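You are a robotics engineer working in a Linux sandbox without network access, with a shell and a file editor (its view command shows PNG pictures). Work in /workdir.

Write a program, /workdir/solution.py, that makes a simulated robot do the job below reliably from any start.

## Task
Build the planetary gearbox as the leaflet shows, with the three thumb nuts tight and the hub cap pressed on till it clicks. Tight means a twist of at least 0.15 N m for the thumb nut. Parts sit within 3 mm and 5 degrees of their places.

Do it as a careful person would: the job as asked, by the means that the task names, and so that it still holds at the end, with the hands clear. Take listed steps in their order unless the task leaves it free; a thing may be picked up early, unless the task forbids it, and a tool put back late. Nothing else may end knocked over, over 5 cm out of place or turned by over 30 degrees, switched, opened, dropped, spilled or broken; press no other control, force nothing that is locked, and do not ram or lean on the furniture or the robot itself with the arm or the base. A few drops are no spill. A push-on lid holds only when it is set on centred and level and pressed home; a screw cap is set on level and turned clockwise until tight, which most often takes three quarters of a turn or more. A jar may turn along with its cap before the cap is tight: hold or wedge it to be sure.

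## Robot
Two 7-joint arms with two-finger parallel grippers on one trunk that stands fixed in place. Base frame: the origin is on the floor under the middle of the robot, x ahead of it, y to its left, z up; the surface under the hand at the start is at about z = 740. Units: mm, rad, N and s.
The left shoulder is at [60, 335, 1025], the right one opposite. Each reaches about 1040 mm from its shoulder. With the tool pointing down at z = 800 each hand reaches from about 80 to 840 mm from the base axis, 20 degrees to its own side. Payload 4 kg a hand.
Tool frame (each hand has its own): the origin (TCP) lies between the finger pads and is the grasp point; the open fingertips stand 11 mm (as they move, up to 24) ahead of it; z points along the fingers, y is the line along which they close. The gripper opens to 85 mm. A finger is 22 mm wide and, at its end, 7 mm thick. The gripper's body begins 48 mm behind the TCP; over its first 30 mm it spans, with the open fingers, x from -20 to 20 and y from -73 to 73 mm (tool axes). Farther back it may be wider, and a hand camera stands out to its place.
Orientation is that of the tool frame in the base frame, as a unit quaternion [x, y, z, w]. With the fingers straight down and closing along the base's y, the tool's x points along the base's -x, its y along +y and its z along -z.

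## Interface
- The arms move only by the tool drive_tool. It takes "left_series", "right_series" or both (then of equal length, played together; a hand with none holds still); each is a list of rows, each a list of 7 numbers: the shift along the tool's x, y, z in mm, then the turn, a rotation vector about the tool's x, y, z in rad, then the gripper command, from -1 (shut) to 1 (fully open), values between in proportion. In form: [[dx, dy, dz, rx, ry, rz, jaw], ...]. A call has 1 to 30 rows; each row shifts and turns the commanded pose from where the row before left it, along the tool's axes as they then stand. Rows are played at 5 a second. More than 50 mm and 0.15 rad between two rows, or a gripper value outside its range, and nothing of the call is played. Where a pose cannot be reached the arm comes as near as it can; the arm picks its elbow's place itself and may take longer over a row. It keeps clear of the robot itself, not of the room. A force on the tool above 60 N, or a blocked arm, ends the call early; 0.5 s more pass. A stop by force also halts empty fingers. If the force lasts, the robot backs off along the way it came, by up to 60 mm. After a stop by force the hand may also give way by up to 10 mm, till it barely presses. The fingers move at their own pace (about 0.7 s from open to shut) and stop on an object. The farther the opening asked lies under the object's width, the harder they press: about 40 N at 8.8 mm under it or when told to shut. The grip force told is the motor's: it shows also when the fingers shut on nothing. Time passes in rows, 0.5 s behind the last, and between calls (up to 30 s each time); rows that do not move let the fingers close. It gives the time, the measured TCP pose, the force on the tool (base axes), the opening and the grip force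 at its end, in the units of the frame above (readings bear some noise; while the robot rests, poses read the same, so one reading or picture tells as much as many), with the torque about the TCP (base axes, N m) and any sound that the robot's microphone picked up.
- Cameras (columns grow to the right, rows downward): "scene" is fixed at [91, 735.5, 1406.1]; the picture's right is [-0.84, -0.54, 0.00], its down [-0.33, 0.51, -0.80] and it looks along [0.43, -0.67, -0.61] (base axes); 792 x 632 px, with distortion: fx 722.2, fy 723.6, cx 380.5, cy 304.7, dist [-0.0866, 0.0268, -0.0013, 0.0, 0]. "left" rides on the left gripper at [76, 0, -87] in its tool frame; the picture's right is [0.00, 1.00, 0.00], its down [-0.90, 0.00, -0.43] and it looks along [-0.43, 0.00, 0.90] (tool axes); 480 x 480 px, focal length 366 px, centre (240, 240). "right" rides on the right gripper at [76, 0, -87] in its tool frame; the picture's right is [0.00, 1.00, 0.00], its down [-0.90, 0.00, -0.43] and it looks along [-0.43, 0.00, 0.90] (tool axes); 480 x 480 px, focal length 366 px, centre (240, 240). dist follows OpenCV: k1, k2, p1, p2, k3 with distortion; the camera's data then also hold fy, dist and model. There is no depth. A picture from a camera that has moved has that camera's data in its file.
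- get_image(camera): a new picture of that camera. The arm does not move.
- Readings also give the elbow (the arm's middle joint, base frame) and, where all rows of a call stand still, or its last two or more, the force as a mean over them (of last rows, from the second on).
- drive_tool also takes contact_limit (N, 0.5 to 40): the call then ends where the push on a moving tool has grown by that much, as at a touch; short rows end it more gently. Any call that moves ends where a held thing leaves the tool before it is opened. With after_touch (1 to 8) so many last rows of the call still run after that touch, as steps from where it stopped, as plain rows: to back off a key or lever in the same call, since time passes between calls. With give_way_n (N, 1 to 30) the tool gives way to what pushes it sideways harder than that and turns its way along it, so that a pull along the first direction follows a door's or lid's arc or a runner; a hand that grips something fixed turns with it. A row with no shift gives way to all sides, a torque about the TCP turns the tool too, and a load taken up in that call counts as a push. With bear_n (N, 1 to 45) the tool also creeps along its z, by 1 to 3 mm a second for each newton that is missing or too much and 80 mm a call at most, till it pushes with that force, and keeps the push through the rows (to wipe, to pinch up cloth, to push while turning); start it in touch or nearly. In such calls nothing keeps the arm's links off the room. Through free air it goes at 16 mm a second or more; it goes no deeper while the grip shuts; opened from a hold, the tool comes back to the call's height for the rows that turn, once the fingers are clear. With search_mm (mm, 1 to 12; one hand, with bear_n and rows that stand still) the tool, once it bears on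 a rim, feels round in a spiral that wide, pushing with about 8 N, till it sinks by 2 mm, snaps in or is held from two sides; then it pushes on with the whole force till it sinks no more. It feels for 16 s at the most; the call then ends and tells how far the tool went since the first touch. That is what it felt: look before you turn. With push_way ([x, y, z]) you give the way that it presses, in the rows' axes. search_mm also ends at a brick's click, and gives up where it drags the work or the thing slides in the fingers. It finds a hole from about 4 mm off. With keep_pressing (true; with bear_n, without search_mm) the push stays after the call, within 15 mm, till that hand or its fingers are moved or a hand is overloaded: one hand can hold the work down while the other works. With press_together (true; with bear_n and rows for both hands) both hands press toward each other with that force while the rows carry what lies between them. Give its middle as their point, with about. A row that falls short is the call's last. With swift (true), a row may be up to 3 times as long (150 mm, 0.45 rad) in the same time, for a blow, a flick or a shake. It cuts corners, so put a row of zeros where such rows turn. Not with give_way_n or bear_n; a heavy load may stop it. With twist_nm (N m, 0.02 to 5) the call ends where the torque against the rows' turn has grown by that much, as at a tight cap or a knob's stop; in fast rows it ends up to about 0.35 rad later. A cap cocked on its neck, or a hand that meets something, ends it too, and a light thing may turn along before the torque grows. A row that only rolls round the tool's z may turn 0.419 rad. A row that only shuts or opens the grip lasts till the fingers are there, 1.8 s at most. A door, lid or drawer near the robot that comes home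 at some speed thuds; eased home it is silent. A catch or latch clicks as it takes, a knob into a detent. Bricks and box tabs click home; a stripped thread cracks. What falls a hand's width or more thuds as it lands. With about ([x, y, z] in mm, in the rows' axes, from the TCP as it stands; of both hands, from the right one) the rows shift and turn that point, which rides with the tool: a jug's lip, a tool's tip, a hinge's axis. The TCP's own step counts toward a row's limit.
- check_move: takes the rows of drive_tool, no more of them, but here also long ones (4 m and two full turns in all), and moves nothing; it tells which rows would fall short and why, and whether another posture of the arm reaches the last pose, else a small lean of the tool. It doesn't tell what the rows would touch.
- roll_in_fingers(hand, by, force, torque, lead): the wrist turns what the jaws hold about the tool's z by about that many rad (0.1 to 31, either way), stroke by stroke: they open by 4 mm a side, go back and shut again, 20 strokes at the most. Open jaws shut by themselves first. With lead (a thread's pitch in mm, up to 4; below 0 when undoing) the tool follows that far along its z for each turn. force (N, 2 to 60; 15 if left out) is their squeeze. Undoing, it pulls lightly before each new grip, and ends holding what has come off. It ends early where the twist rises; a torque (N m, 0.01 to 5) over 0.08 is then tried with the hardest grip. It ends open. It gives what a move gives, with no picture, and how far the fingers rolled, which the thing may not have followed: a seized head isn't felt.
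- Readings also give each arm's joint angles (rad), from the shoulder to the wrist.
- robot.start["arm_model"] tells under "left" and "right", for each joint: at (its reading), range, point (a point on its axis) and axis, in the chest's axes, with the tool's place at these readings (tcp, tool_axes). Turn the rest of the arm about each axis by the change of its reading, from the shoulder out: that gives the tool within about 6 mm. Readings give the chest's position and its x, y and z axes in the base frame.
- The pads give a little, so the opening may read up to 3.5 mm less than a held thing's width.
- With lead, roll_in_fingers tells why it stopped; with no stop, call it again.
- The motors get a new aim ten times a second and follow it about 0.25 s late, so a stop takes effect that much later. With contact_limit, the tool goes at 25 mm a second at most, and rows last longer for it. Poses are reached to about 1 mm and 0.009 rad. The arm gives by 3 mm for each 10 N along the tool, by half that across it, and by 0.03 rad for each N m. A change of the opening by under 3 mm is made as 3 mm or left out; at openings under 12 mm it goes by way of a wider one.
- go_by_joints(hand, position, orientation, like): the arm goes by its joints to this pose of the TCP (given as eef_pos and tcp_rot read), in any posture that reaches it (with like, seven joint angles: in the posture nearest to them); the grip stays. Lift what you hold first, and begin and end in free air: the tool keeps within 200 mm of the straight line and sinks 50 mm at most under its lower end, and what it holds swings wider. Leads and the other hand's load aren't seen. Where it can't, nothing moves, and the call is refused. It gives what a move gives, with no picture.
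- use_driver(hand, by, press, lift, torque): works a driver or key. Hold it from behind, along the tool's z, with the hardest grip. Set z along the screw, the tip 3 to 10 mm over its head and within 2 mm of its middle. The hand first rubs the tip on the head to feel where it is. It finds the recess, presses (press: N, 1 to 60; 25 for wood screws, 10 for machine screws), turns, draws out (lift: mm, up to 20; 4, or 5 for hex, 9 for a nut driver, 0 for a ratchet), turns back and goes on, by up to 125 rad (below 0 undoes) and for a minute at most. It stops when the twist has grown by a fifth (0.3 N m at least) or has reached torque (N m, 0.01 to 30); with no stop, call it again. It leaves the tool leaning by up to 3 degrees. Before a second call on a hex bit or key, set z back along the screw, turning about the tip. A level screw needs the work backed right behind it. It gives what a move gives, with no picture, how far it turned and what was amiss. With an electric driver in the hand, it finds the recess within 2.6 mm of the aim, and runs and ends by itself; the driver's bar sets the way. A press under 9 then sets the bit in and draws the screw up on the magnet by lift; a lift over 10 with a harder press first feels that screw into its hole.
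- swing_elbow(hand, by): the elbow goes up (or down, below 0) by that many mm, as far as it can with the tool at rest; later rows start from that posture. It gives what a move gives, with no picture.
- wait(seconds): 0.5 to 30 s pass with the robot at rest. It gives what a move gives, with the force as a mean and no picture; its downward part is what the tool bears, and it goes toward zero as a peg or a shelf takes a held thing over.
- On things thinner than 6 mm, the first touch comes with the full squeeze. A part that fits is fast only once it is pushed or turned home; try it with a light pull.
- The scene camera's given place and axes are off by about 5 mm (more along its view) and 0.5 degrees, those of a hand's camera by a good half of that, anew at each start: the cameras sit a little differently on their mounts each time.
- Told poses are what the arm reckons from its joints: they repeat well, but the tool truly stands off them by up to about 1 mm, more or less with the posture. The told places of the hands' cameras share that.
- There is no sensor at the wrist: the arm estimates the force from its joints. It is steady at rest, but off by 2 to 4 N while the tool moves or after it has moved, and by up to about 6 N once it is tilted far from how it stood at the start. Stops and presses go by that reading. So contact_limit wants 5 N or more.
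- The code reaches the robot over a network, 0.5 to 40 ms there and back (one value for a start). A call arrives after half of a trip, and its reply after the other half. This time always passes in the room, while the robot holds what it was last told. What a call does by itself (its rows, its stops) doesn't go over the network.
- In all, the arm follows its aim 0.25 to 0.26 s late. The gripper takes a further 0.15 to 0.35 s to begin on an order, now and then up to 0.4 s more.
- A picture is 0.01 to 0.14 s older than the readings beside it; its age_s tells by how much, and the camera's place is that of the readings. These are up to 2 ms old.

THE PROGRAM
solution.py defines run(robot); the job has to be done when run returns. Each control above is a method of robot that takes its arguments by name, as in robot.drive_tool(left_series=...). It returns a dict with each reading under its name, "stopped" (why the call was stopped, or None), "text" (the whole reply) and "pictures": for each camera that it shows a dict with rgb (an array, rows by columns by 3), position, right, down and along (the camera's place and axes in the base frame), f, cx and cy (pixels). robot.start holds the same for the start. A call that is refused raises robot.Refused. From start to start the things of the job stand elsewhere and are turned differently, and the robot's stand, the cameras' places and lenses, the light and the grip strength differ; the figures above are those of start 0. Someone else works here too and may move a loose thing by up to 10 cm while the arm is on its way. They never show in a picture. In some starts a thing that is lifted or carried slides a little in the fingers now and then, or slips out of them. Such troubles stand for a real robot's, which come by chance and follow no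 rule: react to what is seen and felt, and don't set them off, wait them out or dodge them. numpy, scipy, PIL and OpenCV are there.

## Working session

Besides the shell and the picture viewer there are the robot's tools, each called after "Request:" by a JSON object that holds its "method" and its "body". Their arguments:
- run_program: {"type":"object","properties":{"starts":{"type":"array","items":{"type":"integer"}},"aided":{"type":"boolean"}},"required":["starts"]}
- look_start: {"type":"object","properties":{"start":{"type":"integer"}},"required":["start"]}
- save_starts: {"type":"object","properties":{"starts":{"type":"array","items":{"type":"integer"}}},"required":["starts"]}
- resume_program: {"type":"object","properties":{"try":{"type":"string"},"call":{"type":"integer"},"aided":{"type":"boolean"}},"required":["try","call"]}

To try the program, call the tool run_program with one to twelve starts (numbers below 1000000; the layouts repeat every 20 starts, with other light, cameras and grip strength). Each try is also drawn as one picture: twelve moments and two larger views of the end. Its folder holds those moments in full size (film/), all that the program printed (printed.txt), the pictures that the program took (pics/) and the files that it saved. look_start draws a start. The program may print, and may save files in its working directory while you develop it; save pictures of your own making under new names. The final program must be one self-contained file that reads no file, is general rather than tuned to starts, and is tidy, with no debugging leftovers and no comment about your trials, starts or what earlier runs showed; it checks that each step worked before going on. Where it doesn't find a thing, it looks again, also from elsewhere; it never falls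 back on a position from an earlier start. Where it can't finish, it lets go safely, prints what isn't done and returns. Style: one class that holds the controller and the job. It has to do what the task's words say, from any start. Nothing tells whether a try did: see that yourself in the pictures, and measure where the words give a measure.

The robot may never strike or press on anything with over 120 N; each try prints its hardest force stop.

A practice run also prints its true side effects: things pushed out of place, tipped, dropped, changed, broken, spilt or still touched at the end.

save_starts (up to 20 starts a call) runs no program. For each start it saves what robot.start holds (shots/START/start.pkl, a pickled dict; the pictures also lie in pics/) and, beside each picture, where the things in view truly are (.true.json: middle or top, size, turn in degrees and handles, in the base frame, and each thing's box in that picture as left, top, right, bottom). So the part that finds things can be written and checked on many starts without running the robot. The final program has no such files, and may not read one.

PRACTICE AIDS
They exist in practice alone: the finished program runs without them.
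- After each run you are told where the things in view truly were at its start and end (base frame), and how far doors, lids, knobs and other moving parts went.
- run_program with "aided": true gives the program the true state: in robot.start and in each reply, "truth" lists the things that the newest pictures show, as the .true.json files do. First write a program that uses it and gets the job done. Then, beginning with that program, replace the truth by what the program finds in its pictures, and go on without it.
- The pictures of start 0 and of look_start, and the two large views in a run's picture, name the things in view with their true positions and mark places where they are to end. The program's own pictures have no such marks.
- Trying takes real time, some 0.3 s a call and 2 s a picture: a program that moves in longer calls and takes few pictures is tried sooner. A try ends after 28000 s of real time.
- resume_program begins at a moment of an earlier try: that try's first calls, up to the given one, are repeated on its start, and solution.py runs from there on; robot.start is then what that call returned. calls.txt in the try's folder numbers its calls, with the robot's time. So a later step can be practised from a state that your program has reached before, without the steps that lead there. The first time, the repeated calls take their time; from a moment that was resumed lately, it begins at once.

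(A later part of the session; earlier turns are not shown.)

View /workdir/runs/046_start137/film.png

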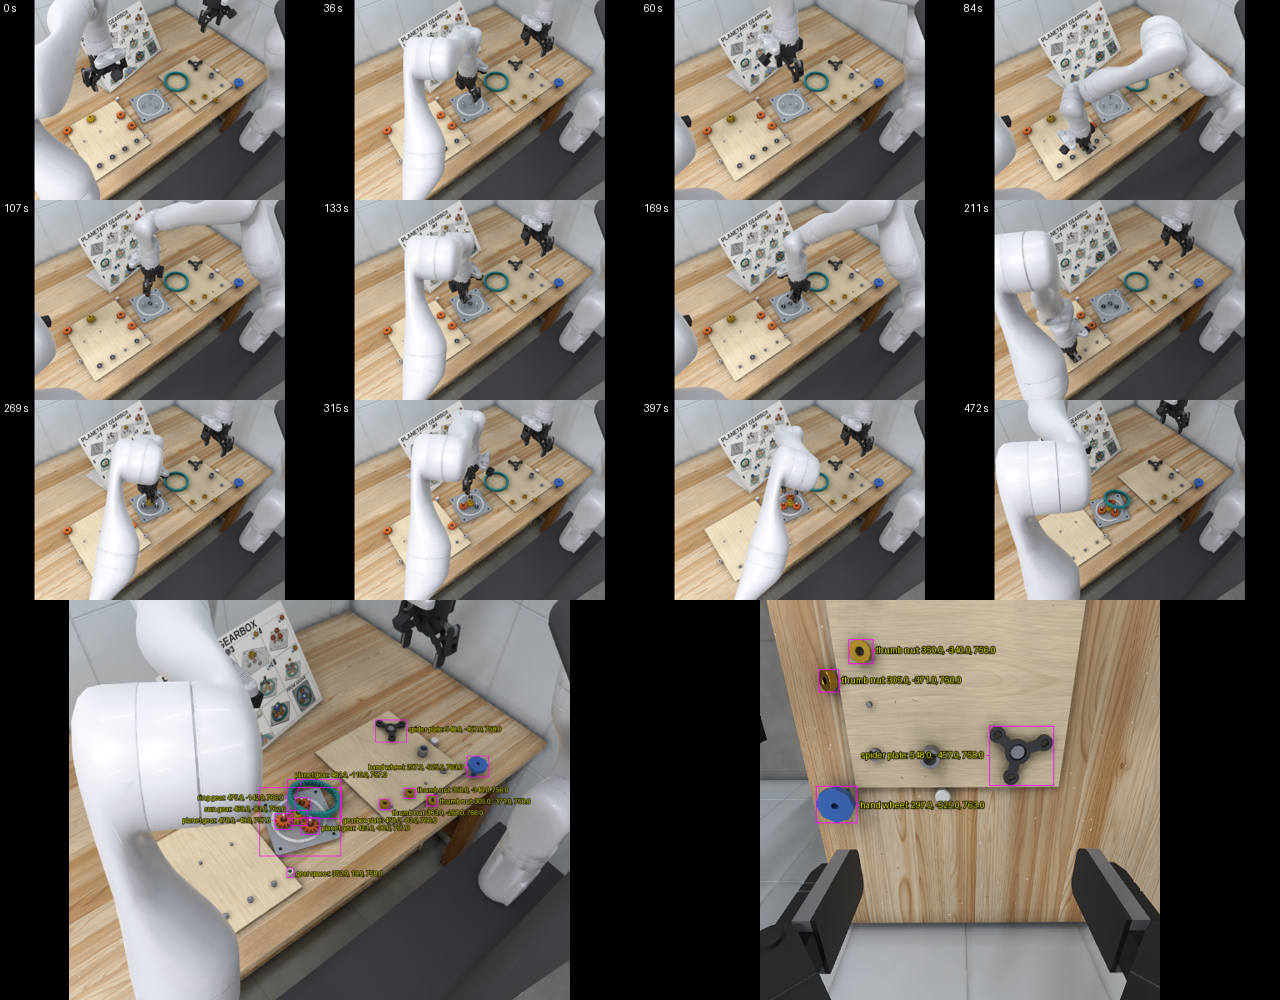

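```bash
cd /workdir && cat dev/e_survey.py
```

```text
    # ------------------------------------------------------------------ finding things

    def mask(self, view, colour):
        """The pixels of one of the parts' colours, judged against the colour of the wood."""
        red, yellow = np.moveaxis(view.hue - self.wood[view.hand], 2, 0)
        found = {"orange": (red > np.clip(0.23 + 0.5 * yellow, 0.23, 0.36)) & (red > 0.65 * yellow),
                 "yellow": yellow - np.maximum(red, 0) > 0.26,
                 "teal": (red < -0.45) & (yellow > red + 0.3),
                 "blue": (yellow < -0.42) & (yellow <= red + 0.3)}
        coloured = np.any(list(found.values()), axis=0)
        found["grey"] = (red + yellow < -0.2) & ~coloured
        found["wood"] = ~(coloured | found["grey"])
        return found[colour].astype(np.uint8)

    def finger_mask(self, view, margin=2.0):
        mask = np.zeros(view.light.shape, np.uint8)
        for low, high in self.finger_boxes(view.width):
            corners = self.corners(np.array(low) - margin, np.array(high) + margin)
            for side in ((1, 1, 1), (1, -1, 1)):
                pixels = self.project(view, self.carry(view.tool, corners * side))
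                cv2.fillConvexPoly(mask, cv2.convexHull(pixels.round().astype(np.int32)), 1)
        return mask

    def off_table(self, view):
        """The pixels that show the floor, a wall or the leaflet."""
        camera = self.camera(view)
        pixels = np.dstack(np.meshgrid(*map(np.arange, view.light.shape[::-1])))
        ways = (pixels - view.centre) / view.focal @ camera[:3, :2].T + camera[:3, 2]
        cells = self.cells(camera[:3, 3] + ways * (camera[2, 3] - TABLE) / np.maximum(-ways[..., 2:], 0.01))
        return (~self.top_of_table | (self.ground > BOARD_TOP + 1))[cells].astype(np.uint8)

    @staticmethod
    def square(size):
        return np.ones((size, size), np.uint8)

    @staticmethod
    def centre_of(mask):
        moments = cv2.moments(mask, True)
        return np.array([moments["m10"], moments["m01"]]) / max(moments["m00"], 1)

    def blobs(self, view, colour):
        """The patches of a colour that belong to loose things on the table."""
        hidden = self.finger_mask(view) | self.off_table(view)
        mask = self.mask(view, colour) & (1 - (hidden | self.gearbox_mask(view, colour)))
        return self.patches(view, colour, mask, hidden, 3)

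    @staticmethod
    def pieces(filled):
        """Shares a patch out among the three largest discs that fit into it, as it may show things that touch."""
        depth, (rows, columns) = cv2.distanceTransform(filled, cv2.DIST_L2, 5), np.indices(filled.shape)
        gaps = []
        for _ in range(3):
            row, column = np.unravel_index(depth.argmax(), depth.shape)
            gaps.append(np.hypot(rows - row, columns - column) - depth.max())
            depth = np.minimum(depth, 1.5 * gaps[-1])
        nearest = np.argmin(gaps, axis=0)
        pieces = [filled * (nearest == k) for k in range(3)]
        return [piece for piece in pieces if 0.28 < piece.sum() / filled.sum() < 0.8]

    def patches(self, view, colour, mask, hidden, gaps):
        """The patches of a mask, closed over gaps of so many pixels, and the pieces that can be cut from them."""
        def describe(filled, cut):
            pixel = self.centre_of(filled)
            place, camera = self.on_level(view, pixel, level), self.camera(view)
            around = cv2.dilate(filled, self.square(11)) > filled
            light = view.light[filled > 0] / np.median(view.light[around])
            return SimpleNamespace(
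                colour=colour, place=place, pixel=pixel, filled=filled, hidden=hidden, cut=cut,
                area=filled.sum() * ((place - camera[:3, 3]) @ camera[:3, 2] / view.focal) ** 2,
                whole=not hidden[around].any(), on_wood=wood[around].mean(),
                bright=np.percentile(light, 80), dark=(light < 0.55).mean())

        mask = cv2.morphologyEx(mask, cv2.MORPH_CLOSE, self.square(gaps))
        mask = cv2.morphologyEx(mask, cv2.MORPH_OPEN, self.square(3))
        wood, level = self.mask(view, "wood"), BOARD_TOP + (25 if colour == "blue" else 7)
        cv2.rectangle(hidden, (0, 0), hidden.shape[::-1], 1, 3)
        found = []
        for outline in cv2.findContours(mask, cv2.RETR_EXTERNAL, cv2.CHAIN_APPROX_SIMPLE)[0]:
            filled = cv2.drawContours(np.zeros_like(mask), [outline], -1, 1, -1)
            if filled.sum() > 11:
                found.append(describe(filled, False))
                if found[-1].area > 250:
                    found += [describe(piece, True) for piece in self.pieces(filled)]
        return found

    def gearbox_mask(self, view, colour="grey"):
        """The pixels where the plate and the parts on it may show this colour."""
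        mask = np.zeros(view.light.shape, np.uint8)
        for name, pose in self.gearbox():
            if colour in ("grey", SHAPES[name].colour):
                mask |= self.outline_of(name, pose, view, mask.shape)
        return cv2.dilate(mask, self.square(7))

    def gearbox(self):
        """The plate and the parts on it, with their poses."""
        if self.plate is None:
            return []
        return [("plate", self.plate)] + [(name, self.plate @ pose) for name, pose in self.built]

    def wood_map(self, views):
        """Maps of the table: the share of the views of each cell that show wood there, and whether any shows it."""
        places = self.cell_places(TABLE + 7)
        shown, seen = np.zeros((2, *MAP_SIZE), np.float32)
        for view in views:
            grid = self.project(view, places).astype(np.float32)
            clear = 1 - self.finger_mask(view, 5)
            seen += cv2.remap(clear, grid, None, cv2.INTER_NEAREST)
            shown += cv2.remap(self.mask(view, "wood") & clear & (view.light > 50), grid, None, cv2.INTER_NEAREST)
        return shown / np.maximum(seen, 1), np.minimum(seen, 1)

    def from_above(self, hand, x, ys):
        """Pictures of this hand's half of the table, from which it also learns the colour of the wood."""
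        views = [self.look_at(hand, (x, SIDE[hand] * y, 1065), (0, 0, 0)) for y in ys]
        self.wood[hand] = np.median(np.vstack([v.hue[(v.light > 50) & (v.hue.sum(2) > 0.15)] for v in views]), axis=0)
        return views

    def overview(self, hand, ahead=0.0):
        """A row of pictures from the plate out to the end of this hand's half of the table."""
        x, y = np.clip(self.plate[0, 3] - 70 + ahead, 330, 590), SIDE[hand] * self.plate[1, 3]
        return self.from_above(hand, x, (y - 60, y + 100, y + 260, y + 400))

    def survey(self, views):
        """Notes anew what lies on the half of the table that these views show."""
        self.sightings = [s for s in self.sightings if s.hand != views[0].hand] + self.note_sightings(views)
        self.chart_clutter(views, views[2].tool[:3, 3], np.array([330, 380]))

    def note_sightings(self, views):
        """Lists the patches that may be parts, each from the view that shows it best."""
        found = []
        for view in views:
            for colour in TALLEST:
                for blob in self.blobs(view, colour):
                    if blob.on_wood > 0.4 or self.from_plate(blob.place) < 15:
                        slant = np.linalg.norm(blob.place[:2] - self.camera(view)[:2, 3])
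                        found.append((slant + 1000 * (not blob.whole), len(found), blob))
        kept = []
        for _, _, blob in sorted(found):
            if all(self.beside(other.place, blob.place) > 5 + 0.55 * other.area ** 0.5
                   for other in kept if (other.colour, other.cut) == (blob.colour, blob.cut)):
                blob.filled, blob.hidden, blob.hand, blob.not_a = None, None, views[0].hand, set()
                kept.append(blob)
        return kept

    def find_plate(self):
        """Looks for the plate from above, as a square with wood all round it, and notes its rough pose."""
        radius = np.hypot(*np.mgrid[-62:63, -62:63]) * MAP_CELL
        inside, outside = radius < 76, (radius > 110) & (radius < 124)
        for x, y in ((500, 0), (420, 120), (590, 120)):
            views = self.from_above("right", x, (y,)) + self.from_above("left", x, (y,))
            wood, seen = self.wood_map(views)
            score = cv2.filter2D(seen - wood, -1, inside / inside.sum())
            score += cv2.filter2D(wood, -1, 1.5 * outside / outside.sum())
            middle = self.cell_places(TABLE)[np.unravel_index(score.argmax(), MAP_SIZE)]
            view = min(views, key=lambda v: np.linalg.norm(self.project(v, middle) - v.centre + (0, 70)))
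            rough = self.best(self.fit("plate", self.pose(middle, angle * UP), [view],
                                       (9, 9, 3, 0.005, 0.005, 0.15), (9, 6, 4, 3, 2, 1.5, 1, 1))
                              for angle in np.radians(np.arange(0, 90, 10))).pose
            hand = self.nearer_hand(rough[:3, 3] + 150 * UP)
            fit = self.plate_in(self.look_at(hand, rough[:3, 3], (-10, 0, 170)), rough)
            if fit.support > SURE:
                self.plate = self.on_table(fit.pose)
                return
        raise Unfinished("the plate was not found")

    def board_in(self, hand, views):
        """The parts board on this hand's side, first by the pattern of its pegs and then by its edges."""
        spots = np.array([b.place[:2] for b in self.note_sightings(views) if b.area < 3000 and not b.cut])
        guesses = []
        for angle in np.radians(np.arange(0, 360, 2.5)):
            turned = np.array(FIXTURES[hand]) @ self.spin(angle)[:2, :2].T
            middles = (spots[:, None] - turned).reshape(-1, 2)
            gaps = np.linalg.norm((middles[:, None] + turned)[:, :, None] - spots, axis=3).min(2)
            votes = np.exp(-0.5 * (gaps / 6) ** 2).sum(1) * (SIDE[hand] * (middles[:, 1] - self.plate[1, 3]) > 0)
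            guesses.append((-votes.max(), angle, *middles[votes.argmax()]))
        return self.best(self.fit("board", self.pose((x, y, TABLE), angle * UP), views,
                                  (6, 6, 0.1, 1e-4, 1e-4, 0.04), (5, 4, 3, 2, 2, 1.5))
                         for _, angle, x, y in sorted(guesses)[:6])

    def find_board(self, hand, views):
        """The pose of a parts board, from these views or else from others."""
        fits = [self.board_in(hand, views)]
        for ahead in (-110, 90):
            if self.best(fits).support < SURE:
                fits.append(self.board_in(hand, self.overview(hand, ahead)))
        if self.best(fits).support < SEEN - 0.1:
            raise Unfinished(f"the {hand} parts board was not found")
        return self.best(fits).pose

    def plate_in(self, view, guess):
        """The plate's pose in one close view, trying each way that its pins may point."""
        guess = self.fit("plate", guess, [view], (7, 7, 6, 0.008, 0.008, 0.05), (12, 9, 6, 4, 3, 2)).pose
        return self.best(self.fit("plate", pose, [view], (3, 3, 3, 0.01, 0.01, 0.02), (2, 1.5, 1, 1, 1),
                                  [(name, pose @ at) for name, at in self.built])
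                         for pose in (guess @ self.spin(k * np.pi / 2) for k in range(4)))

    def solve_mount(self, hand, views, fits):
        """Works out how the camera sits on its hand, and where the plate is. Returns whether the views agree."""
        marks = np.array([(*p, 8) for p in SCREWS] + [(*p, 30) for p in PINS])
        seen = np.array([self.project(view, self.carry(fit.pose, marks)) for view, fit in zip(views, fits)])

        def misses(x):
            self.mount[hand] = self.nominal_mount @ self.pose(x[:3], x[3:6] / 100)
            self.plate = self.on_table(fits[0].pose) @ self.pose(x[6:9], x[9:] / 100)
            return (np.array([self.project(view, self.carry(self.plate, marks)) for view in views]) - seen).ravel()

        slack = (3, 3, 3, 0.5, 0.5, 0.5, 50, 50, 0.2, 0.15, 0.15, 50)
        solved = least_squares(lambda x: np.r_[misses(x) / 0.5, x / slack], np.zeros(12)).x
        return np.abs(misses(solved)).max() < 2.5

    def calibrate(self, hand):
        """Measures the plate and the camera's mount together, from several sides. Returns the views."""
        for _ in range(3):
            views, fits = [], []
            for turn, offset in ((-1.2, (-30, 0, 180)), (-1.2, (5, 0, 95)), (0, (5, 0, 95)), (1.4, (5, 0, 95))):
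                view = self.look_at(hand, self.plate[:3, 3], offset, SIDE[hand] * turn)
                fit = self.plate_in(view, fits[-1].pose if fits else self.plate)
                if fit.support > SURE:
                    views.append(view)
                    fits.append(fit)
            if len(views) > 2 and self.solve_mount(hand, views, fits):
                return views
            self.mount[hand] = self.nominal_mount
            self.find_plate()
        raise Unfinished("the plate could not be measured")

    def outline_of(self, name, pose, view, shape, corner=(0, 0)):
        """The pixels that a part covers, in a window of that shape with that corner."""
        mask = np.zeros(shape, np.uint8)
        for hull in self.models[name].hulls:
            pixels = self.project(view, self.carry(pose, hull)) - corner
            cv2.fillConvexPoly(mask, cv2.convexHull((pixels * 8).astype(np.int32)), 1, cv2.LINE_8, 3)
        return mask

    def meet(self, views, pixels):
        """The point nearest to the rays through one pixel of each view."""
        rays = [self.ray(view, pixel) for view, pixel in zip(views, pixels)]
        across = [np.eye(3) - np.outer(way, way) for _, way in rays]
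        return np.linalg.solve(sum(across), sum(a @ eye for a, (eye, _) in zip(across, rays)))

    def attitudes(self, name):
        """Rotations that cover the ways in which a part may lie, the level ones first."""
        tilts = [0] if name in TWO_FACED else [0, 180]
        tilts += range(18, 55 if name == "ring" else 91 if name in TWO_FACED else 163, 18)
        return [self.pose(turn=np.radians(tilt) * np.array([np.cos(a), np.sin(a), 0]))
                for tilt in tilts
                for a in np.linspace(0, 2 * np.pi, max(1, round(18 * np.sin(np.radians(tilt)))), endpoint=False)]

    @staticmethod
    def turns(name):
        """Turns about a part's axis, of which one is near enough to any for a fit."""
        fold = SHAPES[name].fold
        return np.linspace(0, 2 * np.pi / max(fold, 1), {0: 1, 3: 12, 6: 6}.get(fold, 3), endpoint=False)

    def middle_of(self, name, pose):
        return self.carry(pose, self.models[name].middle)

    def other_face(self, name, pose):
        """The pose of a two-faced part with its other face taken for its foot."""
        return pose @ self.pose((0, 0, self.models[name].height), (0, np.pi, 0))

    def jolt(self, pose, middle, shift, turn):
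        """The pose after a random shift and a random turn about this middle, of about these sizes."""
        return self.pose(self.random.normal(middle, shift), self.random.normal(0, turn, 3)) @ self.pose(-middle) @ pose

    def recognise(self, name, views, blobs, others=()):
        """The part that shows as these patches in two views, however it lies among the others, or None."""
        model = self.models[name]
        middle = self.meet(views, [blob.pixel for blob in blobs])
        windows = []
        for view, blob in zip(views, blobs):
            x, y, w, h = cv2.boundingRect(blob.filled)
            patch, shown = (np.pad(mask, 40)[y:y + h + 80, x:x + w + 80] for mask in (blob.filled, 1 - blob.hidden))
            windows.append((view, patch, shown, np.array([x - 40, y - 40])))

        def outlines(pose):
            return [(self.outline_of(name, pose, view, patch.shape, corner) & shown, patch, corner)
                    for view, patch, shown, corner in windows]

        def overlap(pose):
            both, either = np.sum([((a & b).sum(), (a | b).sum()) for a, b, _ in outlines(pose)], axis=0)
            return both / either

        def centred(attitude):
            pose = self.pose(middle) @ attitude @ self.pose(-model.middle)
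            pixels = [self.centre_of(outline) + corner for outline, _, corner in outlines(pose)]
            return self.pose(middle - self.meet(views, pixels)) @ pose

        def sunk(pose):
            hull = self.carry(pose, np.vstack(model.hulls))
            return min(self.ground[self.cells(hull)].min(), BOARD_TOP) - hull[:, 2].min()

        def merit(fit):
            return (fit.support - 0.2) * fit.count ** 0.5 * (0.5 + overlap(fit.pose)) / max(sunk(fit.pose) / 3, 1)

        def refit(pose, lean, reaches):
            return self.fit(name, pose, views, (4, 4, 4, lean, lean, 0.2), reaches, others)

        def best_fits(poses, lean):
            starts = [pose @ self.spin(turn) for pose in poses for turn in self.turns(name)]
            rough = sorted((refit(start, lean, (4, 3, 2, 1.5)) for start in starts), key=merit)
            return sorted((refit(fit.pose, lean, (2, 1.5, 1, 1, 1, 1)) for fit in rough[-8:]), key=merit)

        poses = [centred(attitude) for attitude in self.attitudes(name)]
        level = [pose for pose in poses if abs(pose[2, 2]) > 0.999]
        leaning = sorted((pose for pose in poses if abs(pose[2, 2]) < 0.999), key=overlap, reverse=True)
        best = best_fits(level + [self.pose((*middle[:2], z)) for z in (TABLE, BOARD_TOP)], 1e-3)[-1]
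        plain = best.support > PLAIN and best.pose[2, 2] > 0 and overlap(best.pose) > 0.68
        free = best_fits([best.pose] + leaning[:6 if plain else None], 0.2)
        for k in range(0 if plain else 120):
            start = free[-1 - k % (6 if k < 80 else 1)].pose
            jolted = self.jolt(start, self.middle_of(name, start), 1.5 + model.radius / 25, 0.2)
            free = sorted(free + [refit(jolted, 0.2, (7, 5, 3, 2, 1.5, 1, 1, 1))], key=merit)
        if abs(free[-1].pose[2, 2]) < np.cos(LEVEL) and merit(free[-1]) > 1.05 * merit(best):
            best = free[-1]
        least_support, least_overlap = (SEEN, 0.3) if others else (MISTAKABLE.get(name, SEEN), 0.4)
        if best.support < least_support or overlap(best.pose) < least_overlap or sunk(best.pose) > 5:
            return None
        pose = self.other_face(name, best.pose) if name in TWO_FACED and best.pose[2, 2] < 0 else best.pose
        for z in (TABLE, BOARD_TOP, PEG_SHOULDER):
            if self.tilt(pose) < 0.01 and abs(pose[2, 3] - z) < 2 and self.from_plate(pose[:3, 3]) > 0:
                resting = self.lifted(pose, z - pose[2, 3])
                pose = self.fit(name, resting, views, (1, 1, 0.3, 1e-3, 1e-3, 0.1), (1.5, 1, 1)).pose
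        return Part(name, pose, best.support, views[0].hand)

    def may_be(self, name, blob):
        """Whether a patch has the colour and the size of this part."""
        least, _, most = AREAS[name]
        return blob.colour == SHAPES[name].colour and least * blob.whole < blob.area < most

    def inspect(self, name, place, within, turn=0.0):
        """Looks closely at a place from two sides, with the wrist so far turned. Returns the part if it is there."""
        hand = self.nearer_hand(place + 110 * UP)
        offsets = ((30, -35, 170), (-25, 35, 170)) if name == "ring" else ((55, -30, 95), (0, 35, 95))
        views, blobs, parts = [], [], []
        for offset in offsets:
            views.append(self.look_at(hand, place, offset, SIDE[hand] * turn))
            blobs.append([b for b in self.blobs(views[-1], SHAPES[name].colour)
                          if self.may_be(name, b) and self.beside(b.place, place) < within
                          and (name not in BRIGHT or b.bright > 1.05)])
            if not blobs[-1]:
                return None
        for first in sorted(blobs[0], key=lambda b: self.beside(b.place, place) + 12 * b.cut)[:3]:
            second = min(blobs[1], key=lambda b: self.beside(b.place, first.place) + 5 * (b.cut != first.cut))
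            parts += filter(None, [self.recognise(name, views, (first, second))])
            if parts and parts[-1].support > PLAIN:
                break
        if not parts:
            return None
        self.chart_clutter(views, place, 90, self.best(parts))
        return self.best(parts)

    def view_gearbox(self, spot, offset, turns):
        """A picture of a spot on the plate, with the plate's pose in it. The plate is found anew if it has moved.

        turns are the least and the greatest turn of the wrist for it.
        """
        for _ in range(3):
            place = self.carry(self.plate, spot)
            hand = self.nearer_hand(place + min(offset[2], 125) * UP)
            view = self.look_at(hand, place, offset, np.clip(self.wrist_turn(hand, self.aim[hand])[2], *turns))
            if self.track_plate(view):
                view.plate = self.plate
                return view
            self.find_plate()
        raise Unfinished("the plate could not be measured")

    def gearbox_views(self, name):
        """Two pictures of the gearbox with room for this part round it."""
        radius = self.models[name].radius
        offset = (10 - 0.6 * radius, 0, 110 + 1.4 * radius)
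        return [self.view_gearbox((0, 0, 15), offset, (turn, turn)) for turn in (0.9, -0.9)]

    def changed(self, before, view):
        """The pixels in which the gearbox now looks different."""
        def looks(v):
            return np.dstack([np.log(v.light + 20) / 0.16, v.hue / 0.25])

        def marks(v):
            return self.project(v, self.carry(v.plate, [(x, y, 20) for x, y in SCREWS])).astype(np.float32)

        new, slack = looks(view), self.square(3)
        old = cv2.warpPerspective(looks(before), cv2.getPerspectiveTransform(marks(before), marks(view)),
                                  view.light.shape[::-1], borderMode=cv2.BORDER_REPLICATE)
        new -= np.median(new - old, axis=(0, 1))
        return np.maximum(new - cv2.dilate(old, slack), cv2.erode(old, slack) - new).max(2) > 1

    def find_fallen(self, name, earlier):
        """Returns the part if it has come to lie on the gearbox since the earlier pictures of it."""
        views, blobs, colour = [], [], SHAPES[name].colour
        for before in earlier:
            self.reach(before.hand, self.plate @ np.linalg.inv(before.plate) @ before.tool, opening=85)
            view = self.look(before.hand)
            self.track_plate(view)
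            view.plate, hidden = self.plate, self.finger_mask(view, 4)
            mask = self.changed(before, view) & self.mask(view, colour) & (1 - hidden)
            found = [b for b in self.patches(view, colour, mask, hidden, 7) if self.from_plate(b.place) < 30]
            views.append(view)
            blobs.append(max(found, key=lambda b: b.area, default=None))
            if not found or blobs[-1].area < 0.3 * AREAS[name][0]:
                return None
        part = self.recognise(name, views, blobs, self.gearbox())
        if part and all(np.linalg.norm((part.pose - pose)[:3, 3]) > 4 for _, pose in self.gearbox()):
            self.chart_clutter(views, part.pose[:3, 3], 90, part)
            return part
        return None

    def locate(self, name):
        """Finds a loose part of this kind, and looks over the table again where it is not as noted."""
        def doubt(blob):
            unlike = blob.bright < 0.9 if name in BRIGHT else name == "bearing" and blob.dark < 0.1
            flaws = sum((not blob.whole, blob.cut, blob.hand != first))
            return abs(np.log(blob.area / AREAS[name][1])) + unlike + 0.7 * flaws

        first = "left" if name in ("bearing", "sun", "planet", "spacer") else "right"
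        rounds = [(None, 0, 0, 1.2), (first, 0, 0, 1.5), (OTHER[first], 0, 0, np.inf)]
        rounds += [(hand, *way, np.inf) for way in ((-110, 0.7), (90, 1.4)) for hand in (first, OTHER[first])]
        for hand, ahead, turn, most_doubt in rounds:
            if hand:
                self.survey(self.overview(hand, ahead))
            for blob in sorted((b for b in self.sightings if self.may_be(name, b)), key=doubt):
                if doubt(blob) < most_doubt and name not in blob.not_a:
                    part = self.inspect(name, blob.place, 30, turn)
                    for other in self.sightings:
                        if other.colour == blob.colour and self.beside(other.place, blob.place) < 15:
                            other.not_a |= set(SHAPES) if part else {name}
                    if part:
                        return part
        raise Unfinished(f"no {name} was found")
```

```bash
cd /workdir && cat tmp/mos.py; ls runs/046_start137/pics/*.png | sed 's/.*\///' | sort -n | tail -18 | tr '\n' ' '; P=runs/046_start137/pics; python3 tmp/mos.py tmp/a.png 4 0.8 $(ls $P/*.png | sort -t/ -k4 -n | tail -16); cat $P/349_right.json
```

```text
import sys,cv2,numpy as np
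# usage: mos.py out cols scale files...
out,cols,sc=sys.argv[1],int(sys.argv[2]),float(sys.argv[3]); fs=sys.argv[4:]
ims=[]
for f in fs:
    im=cv2.imread(f); im=cv2.resize(im,None,fx=sc,fy=sc,interpolation=cv2.INTER_CUBIC if sc>1 else cv2.INTER_AREA)
    cv2.putText(im,f.split('/')[-1][:-4],(3,14),0,.5,(0,0,255),1); ims.append(im)
h=max(i.shape[0] for i in ims); w=max(i.shape[1] for i in ims)
ims=[np.pad(i,((0,h-i.shape[0]),(0,w-i.shape[1]),(0,0))) for i in ims]
while len(ims)%cols: ims.append(ims[0]*0)
cv2.imwrite(out,np.vstack([np.hstack(ims[i:i+cols]) for i in range(0,len(ims),cols)]))
324_left.png 329_left.png 331_left.png 333_left.png 337_right.png 339_right.png 342_right.png 349_right.png 355_right.png 357_right.png 360_left.png 362_left.png 366_right.png 369_left.png 371_left.png 374_right.png 378_left.png 381_left.png {"position": [511.1, -14.4, 919.6], "right": [0.9509, 0.3098, 0.004], "down": [0.2785, -0.8605, 0.4266], "along": [0.1357, -0.4044, -0.9044], "f": 365.5, "cx": 240.0, "cy": 240.0, "age_s": 0.045}
```

View /workdir/tmp/a.png

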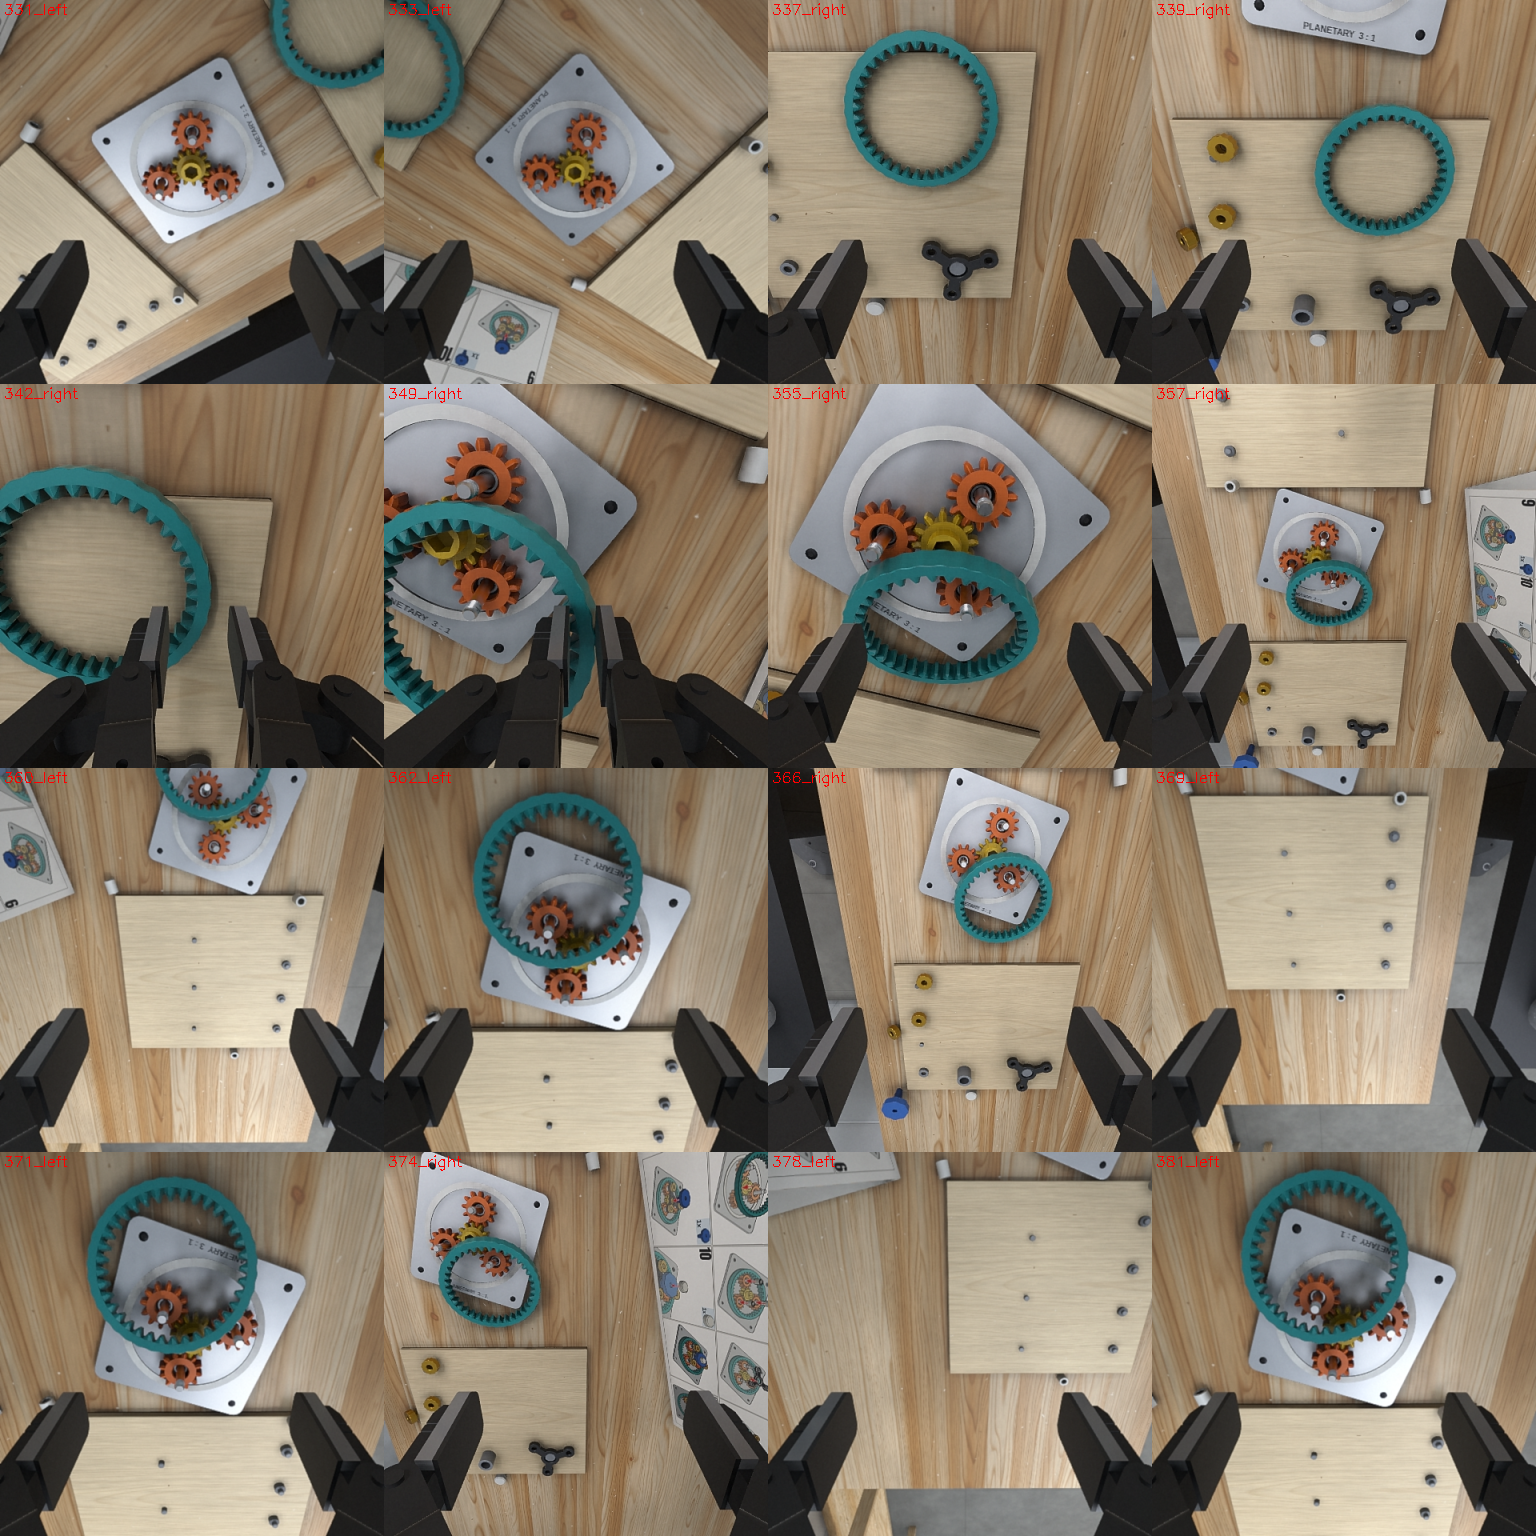

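```bash
cd /workdir && cat dev/b_geom.py dev/c_fit.py
```

```text
    # ------------------------------------------------------------------ geometry

    @staticmethod
    def pose(shift=(0, 0, 0), turn=(0, 0, 0)):
        """The pose with this origin and this rotation (a vector or a matrix)."""
        turn = np.asarray(turn, float)
        out = np.eye(4)
        out[:3, :3] = turn if turn.ndim == 2 else cv2.Rodrigues(turn)[0]
        out[:3, 3] = shift
        return out

    @classmethod
    def spin(cls, angle):
        return cls.pose(turn=(0, 0, angle))

    @classmethod
    def lifted(cls, pose, height):
        return cls.pose((0, 0, height)) @ pose

    @classmethod
    def backed(cls, tool, distance):
        return tool @ cls.pose((0, 0, -distance))

    @staticmethod
    def rotvec(matrix):
        return Rotation.from_matrix(matrix[..., :3, :3]).as_rotvec()

    @classmethod
    def apart(cls, a, b):
        """How far two poses lie apart, with a turn counted at a lever of 100 mm."""
        between = np.linalg.inv(a) @ b
        return np.linalg.norm(between[:3, 3]) + 100 * np.linalg.norm(cls.rotvec(between))

    @staticmethod
    def beside(a, b):
        """How far two places lie apart as seen from above."""
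        return np.linalg.norm(a[..., :2] - b[..., :2], axis=-1)

    @staticmethod
    def carry(pose, points):
        return np.asarray(points, float) @ pose[:3, :3].T + pose[:3, 3]

    @staticmethod
    def carry_all(poses, points):
        return points @ np.swapaxes(poses[:, :3, :3], 1, 2) + poses[:, None, :3, 3]

    @staticmethod
    def corners(low, high):
        return np.array(np.meshgrid(*zip(low, high))).reshape(3, -1).T

    @staticmethod
    def wrap(angle, period=2 * np.pi):
        return (angle + period / 2) % period - period / 2

    @staticmethod
    def tilt(pose):
        return np.arccos(np.clip(pose[2, 2], -1, 1))

    @staticmethod
    def yaw(pose):
        return np.arctan2(pose[1, 0] - pose[0, 1], pose[0, 0] + pose[1, 1])

    @classmethod
    def on_table(cls, pose):
        """The pose set down flat on the table."""
        return cls.pose((*pose[:2, 3], TABLE), cls.yaw(pose) * UP)

    @staticmethod
    def polygon(outline):
        """The corners of a radius or of a Lobed outline."""
        if isinstance(outline, Lobed):
            angle = np.radians([a + 360 * k / outline.count
                                for k in range(outline.count) for a, _ in outline.corners])
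            radius = np.tile([r for _, r in outline.corners], outline.count)
        else:
            angle, radius = np.linspace(0, 2 * np.pi, 72, endpoint=False), outline
        return np.c_[radius * np.cos(angle), radius * np.sin(angle)]

    @classmethod
    def along_outline(cls, outline, gap):
        """Evenly spaced points on an outline, and its direction there."""
        corners = cls.polygon(outline)
        sides = np.roll(corners, -1, 0) - corners
        length = np.linalg.norm(sides, axis=1)
        ends = np.cumsum(length)
        count = max(12, int(ends[-1] / gap))
        at = (np.arange(count) + 0.5) * ends[-1] / count
        k = np.searchsorted(ends, at)
        way = sides[k] / length[k, None]
        return corners[k] + way * (at - ends[k] + length[k])[:, None], way

    @classmethod
    def radii(cls, outline):
        """An outline's radius for each whole degree from -180 to 180."""
        points, _ = cls.along_outline(outline or 1e-3, 0.1)
        return np.interp(np.arange(-180, 181), np.degrees(np.arctan2(points[:, 1], points[:, 0])),
                         np.linalg.norm(points, axis=1), period=360)

    @classmethod
    def model(cls, shape):
        """What the camera can see of a shape: points on its edges, and its solids."""
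        rims = [Rim(z, s.outer, s.x, s.y) for s in shape.solids
                for z, key in ((s.foot, "f"), (s.top, "t")) if key in s.edges]
        points, ways = [], []
        for rim in rims + list(shape.rims):
            xy, way = cls.along_outline(rim.outline, shape.gap)
            points.append(np.c_[xy + (rim.x, rim.y), np.full(len(xy), rim.z)])
            ways.append(np.c_[way, np.zeros(len(xy))])
        hulls = []
        for s in shape.solids:
            xy = cls.along_outline(s.outer, 4.0)[0] + (s.x, s.y)
            hulls.append(np.vstack([np.c_[xy, np.full(len(xy), z)] for z in (s.foot, s.top)]))
        height = max(s.top for s in shape.solids)
        return SimpleNamespace(
            shape=shape, points=np.vstack(points), ways=np.vstack(ways), hulls=hulls,
            tables=[(s, cls.radii(s.outer), cls.radii(s.inner)) for s in shape.solids],
            height=height, middle=np.array([0, 0, height / 2]),
            radius=max(np.linalg.norm(h[:, :2], axis=1).max() for h in hulls))

    # ------------------------------------------------------------------ fitting shapes to pictures

    @staticmethod
    def best(fits):
        return max(fits, key=lambda fit: fit.support)

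    def make_view(self, hand, picture, tool, width):
        """A picture with the hand's state, its colour slopes and its hues."""
        rgb = cv2.GaussianBlur(picture["rgb"].astype(np.float32), (0, 0), 0.7)
        mixed = rgb @ np.float32([[1 / 3, 0.8, 0.4], [1 / 3, -0.8, 0.4], [1 / 3, 0, -0.8]])
        level = cv2.GaussianBlur(mixed[..., 0], (0, 0), 3)[..., None] + 40
        slopes = [cv2.Scharr(mixed, cv2.CV_32F, *way) / (32 * level) for way in ((1, 0), (0, 1))]
        logs = np.log(rgb + 6)
        return SimpleNamespace(
            hand=hand, tool=tool, width=width, focal=picture["f"], slopes=slopes, light=mixed[..., 0],
            centre=np.array([picture["cx"], picture["cy"]]) - 0.5, hue=logs[..., :2] - logs[..., 1:])

    def camera(self, view):
        return view.tool @ self.mount[view.hand]

    def project(self, view, points):
        camera = self.camera(view)
        local = (points - camera[:3, 3]) @ camera[:3, :3]
        return view.centre + view.focal * local[..., :2] / np.maximum(local[..., 2:], 1.0)

    def ray(self, view, pixel):
        """The camera's place and the unit direction through a pixel."""
        camera = self.camera(view)
        way = camera[:3, :3] @ np.r_[(pixel - view.centre) / view.focal, 1]
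        return camera[:3, 3], way / np.linalg.norm(way)

    def on_level(self, view, pixel, z):
        eye, way = self.ray(view, pixel)
        return eye + way * (z - eye[2]) / way[2]

    @staticmethod
    def tip(width):
        """How far the fingertips stand ahead of the TCP at this opening."""
        return float(np.interp(width, *FINGER_REACH))

    def finger_boxes(self, width):
        """Low and high corners of boxes round the finger on the tool's +y side."""
        tip, half = self.tip(width), width / 2
        return [((-11, half, tip - 38), (11, half + 7, tip)),
                ((-9, half + 7, tip - 38), (9, half + 13, tip - 7)),
                ((-19, max(half - 6, 0), -80), (19, max(half + 30, 45), tip - 36))]

    def behind_fingers(self, view, points, margin):
        to_tool = np.linalg.inv(view.tool)
        eye = self.mount[view.hand][:3, 3]
        way = self.carry(to_tool, points) - eye + 1e-9
        hidden = np.zeros(len(points), bool)
        for low, high in self.finger_boxes(view.width):
            for side in ((1, 1, 1), (1, -1, 1)):
                a = ((np.array(low) - margin) * side - eye) / way
                b = ((np.array(high) + margin) * side - eye) / way
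                hidden |= np.minimum(a, b).max(1) < np.minimum(np.maximum(a, b).min(1), 1)
        return hidden

    @staticmethod
    def behind_solids(model, points, eye):
        """Which points a shape hides from the eye, all in the shape's frame."""
        way = eye - points
        way = way / np.linalg.norm(way, axis=1, keepdims=True) + 1e-9
        hidden = np.zeros(len(points), bool)
        flat = (way[:, :2] ** 2).sum(1)
        for solid, outer, inner in model.tables:
            offset = points[:, :2] - (solid.x, solid.y)
            nearest = -(offset * way[:, :2]).sum(1) / flat
            half = np.sqrt(np.maximum(nearest ** 2 - ((offset ** 2).sum(1) - outer.max() ** 2) / flat, 0))
            levels = (np.array([[solid.foot + 0.1], [solid.top - 0.1]]) - points[:, 2]) / way[:, 2]
            first = np.maximum(np.maximum(levels.min(0), nearest - half), 0.4)
            last = np.minimum(levels.max(0), nearest + half)
            k = np.flatnonzero((last > first) & ~hidden)
            at = first[k, None] + (last - first)[k, None] * np.linspace(0, 1, 7)
            x, y = offset[k, :1] + way[k, :1] * at, offset[k, 1:] + way[k, 1:2] * at
            radius, degree = np.hypot(x, y), (np.degrees(np.arctan2(y, x)) + 180.5).astype(int)
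            hidden[k] = ((radius < outer[degree] - 0.12) & (radius > inner[degree] + 0.12)).any(1)
        return hidden

    def visible_edges(self, model, pose, view, others):
        """Edge points and directions, in the shape's frame, that this view should show."""
        eye = self.camera(view)[:3, 3]
        own_eye = self.carry(np.linalg.inv(pose), eye)
        points, ways = [model.points], [model.ways]
        for solid, outer, _ in model.tables:
            to_eye = own_eye[:2] - (solid.x, solid.y)
            radius = np.percentile(outer, 85)
            if "s" in solid.edges and np.linalg.norm(to_eye) > 1.5 * radius:
                z = np.arange(solid.foot + 0.5, solid.top, model.shape.gap)
                for side in (-1, 1):
                    angle = np.arctan2(to_eye[1], to_eye[0]) + side * np.arccos(radius / np.linalg.norm(to_eye))
                    foot = (solid.x + radius * np.cos(angle), solid.y + radius * np.sin(angle), 0)
                    points.append(foot + np.outer(z, UP))
                    ways.append(np.tile(UP, (len(z), 1)))
        points, ways = np.vstack(points), np.vstack(ways)
        world = self.carry(pose, points)
        pixels = self.project(view, world)
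        seen = ((pixels > 4) & (pixels < 2 * view.centre - 4)).all(1)
        seen &= ~self.behind_solids(model, points, own_eye) & ~self.behind_fingers(view, world, 0.5)
        for name, at in others:
            back = np.linalg.inv(at)
            seen &= ~self.behind_solids(self.models[name], self.carry(back, world), self.carry(back, eye))
        return points[seen], ways[seen]

    def match_edges(self, view, points, ways, reach):
        """For each edge point the way across the edge in the picture, how many pixels that way
        the picture's edge lies, and how well that is supported (0 to 1)."""
        pixels = self.project(view, points)
        along = self.project(view, points + 0.1 * ways) - pixels
        along /= np.linalg.norm(along, axis=1, keepdims=True) + 1e-9
        across = along[:, ::-1] * (1, -1)
        step = 0.5 if reach < 3 else 1.0
        offsets = np.arange(-round(2 * reach / step) - 1, round(2 * reach / step) + 2) * step
        grid = (pixels[:, None] + across[:, None] * offsets[:, None]).astype(np.float32)
        dx, dy = (cv2.remap(slope, grid, None, cv2.INTER_CUBIC) for slope in view.slopes)
        nx, ny = across[:, None, :1].astype(np.float32), across[:, None, 1:].astype(np.float32)
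        slope = np.sqrt(((dx * nx + dy * ny) ** 2).sum(2))
        askew = np.sqrt(((dy * nx - dx * ny) ** 2).sum(2))[:, 1:-1]
        before, peak, after = slope[:, :-2], slope[:, 1:-1], slope[:, 2:]
        found = offsets[1:-1] + step * 0.5 * (after - before) / np.maximum(2 * peak - before - after, 1e-6)
        strength = np.maximum(peak - askew, 0) * ((peak >= before) & (peak > after))
        support = strength / (strength + FAINT_EDGE) * np.exp(-0.5 * (found / reach) ** 2)
        best = np.arange(len(pixels)), support.argmax(1)
        return pixels, across, np.where(support[best] > 0, found[best], 0), support[best]

    def fit(self, name, pose, views, slack, reaches=(5, 3, 2, 1.5, 1, 1), others=(), frame=None):
        """Moves a shape till its edges lie on those of the pictures.

        slack is how far the given pose may be off: three shifts and three turns, in the axes of
        frame. Returns the pose, the mean support of its edges and the number of edge points.
        """
        model, start = self.models[name], pose
        axes = np.eye(3) if frame is None else frame[:3, :3]
        stiffness = np.diag(1 / np.square(slack))
        support = np.zeros(0)
        for turn, reach in enumerate(tuple(reaches) + (1,)):
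            if turn % 2 == 0:
                edges = [(view, *self.visible_edges(model, pose, view, others)) for view in views]
            middle = self.carry(pose, model.middle)
            rows, misses, supports = [], [], []
            for view, points, ways in edges:
                if len(points):
                    world, camera = self.carry(pose, points), self.camera(view)
                    pixels, across, miss, weight = self.match_edges(view, world, ways @ pose[:3, :3].T, reach)
                    lean = ((pixels - view.centre) * across).sum(1) / view.focal
                    depth = (world - camera[:3, 3]) @ camera[:3, 2]
                    pull = np.c_[across, -lean] @ camera[:3, :3].T * (view.focal / depth)[:, None]
                    rows.append(np.c_[pull @ axes, np.cross(world - middle, pull) @ axes])
                    misses.append(miss)
                    supports.append(weight)
            if not rows:
                return Fit(start, 0.0, 0)
            rows, misses, support = np.vstack(rows), np.concatenate(misses), np.concatenate(supports)
            if turn == len(reaches):
                break
            shift = middle - self.carry(start, model.middle)
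            gone = np.r_[shift @ axes, self.rotvec(pose @ np.linalg.inv(start)) @ axes]
            weighted = rows.T * support / (reach + 1) ** 2
            change = np.linalg.solve(weighted @ rows + stiffness, weighted @ misses - stiffness @ gone)
            pose = self.pose(middle + axes @ change[:3], axes @ change[3:]) @ self.pose(-middle) @ pose
        return Fit(pose, float(support.mean()), len(support))
```

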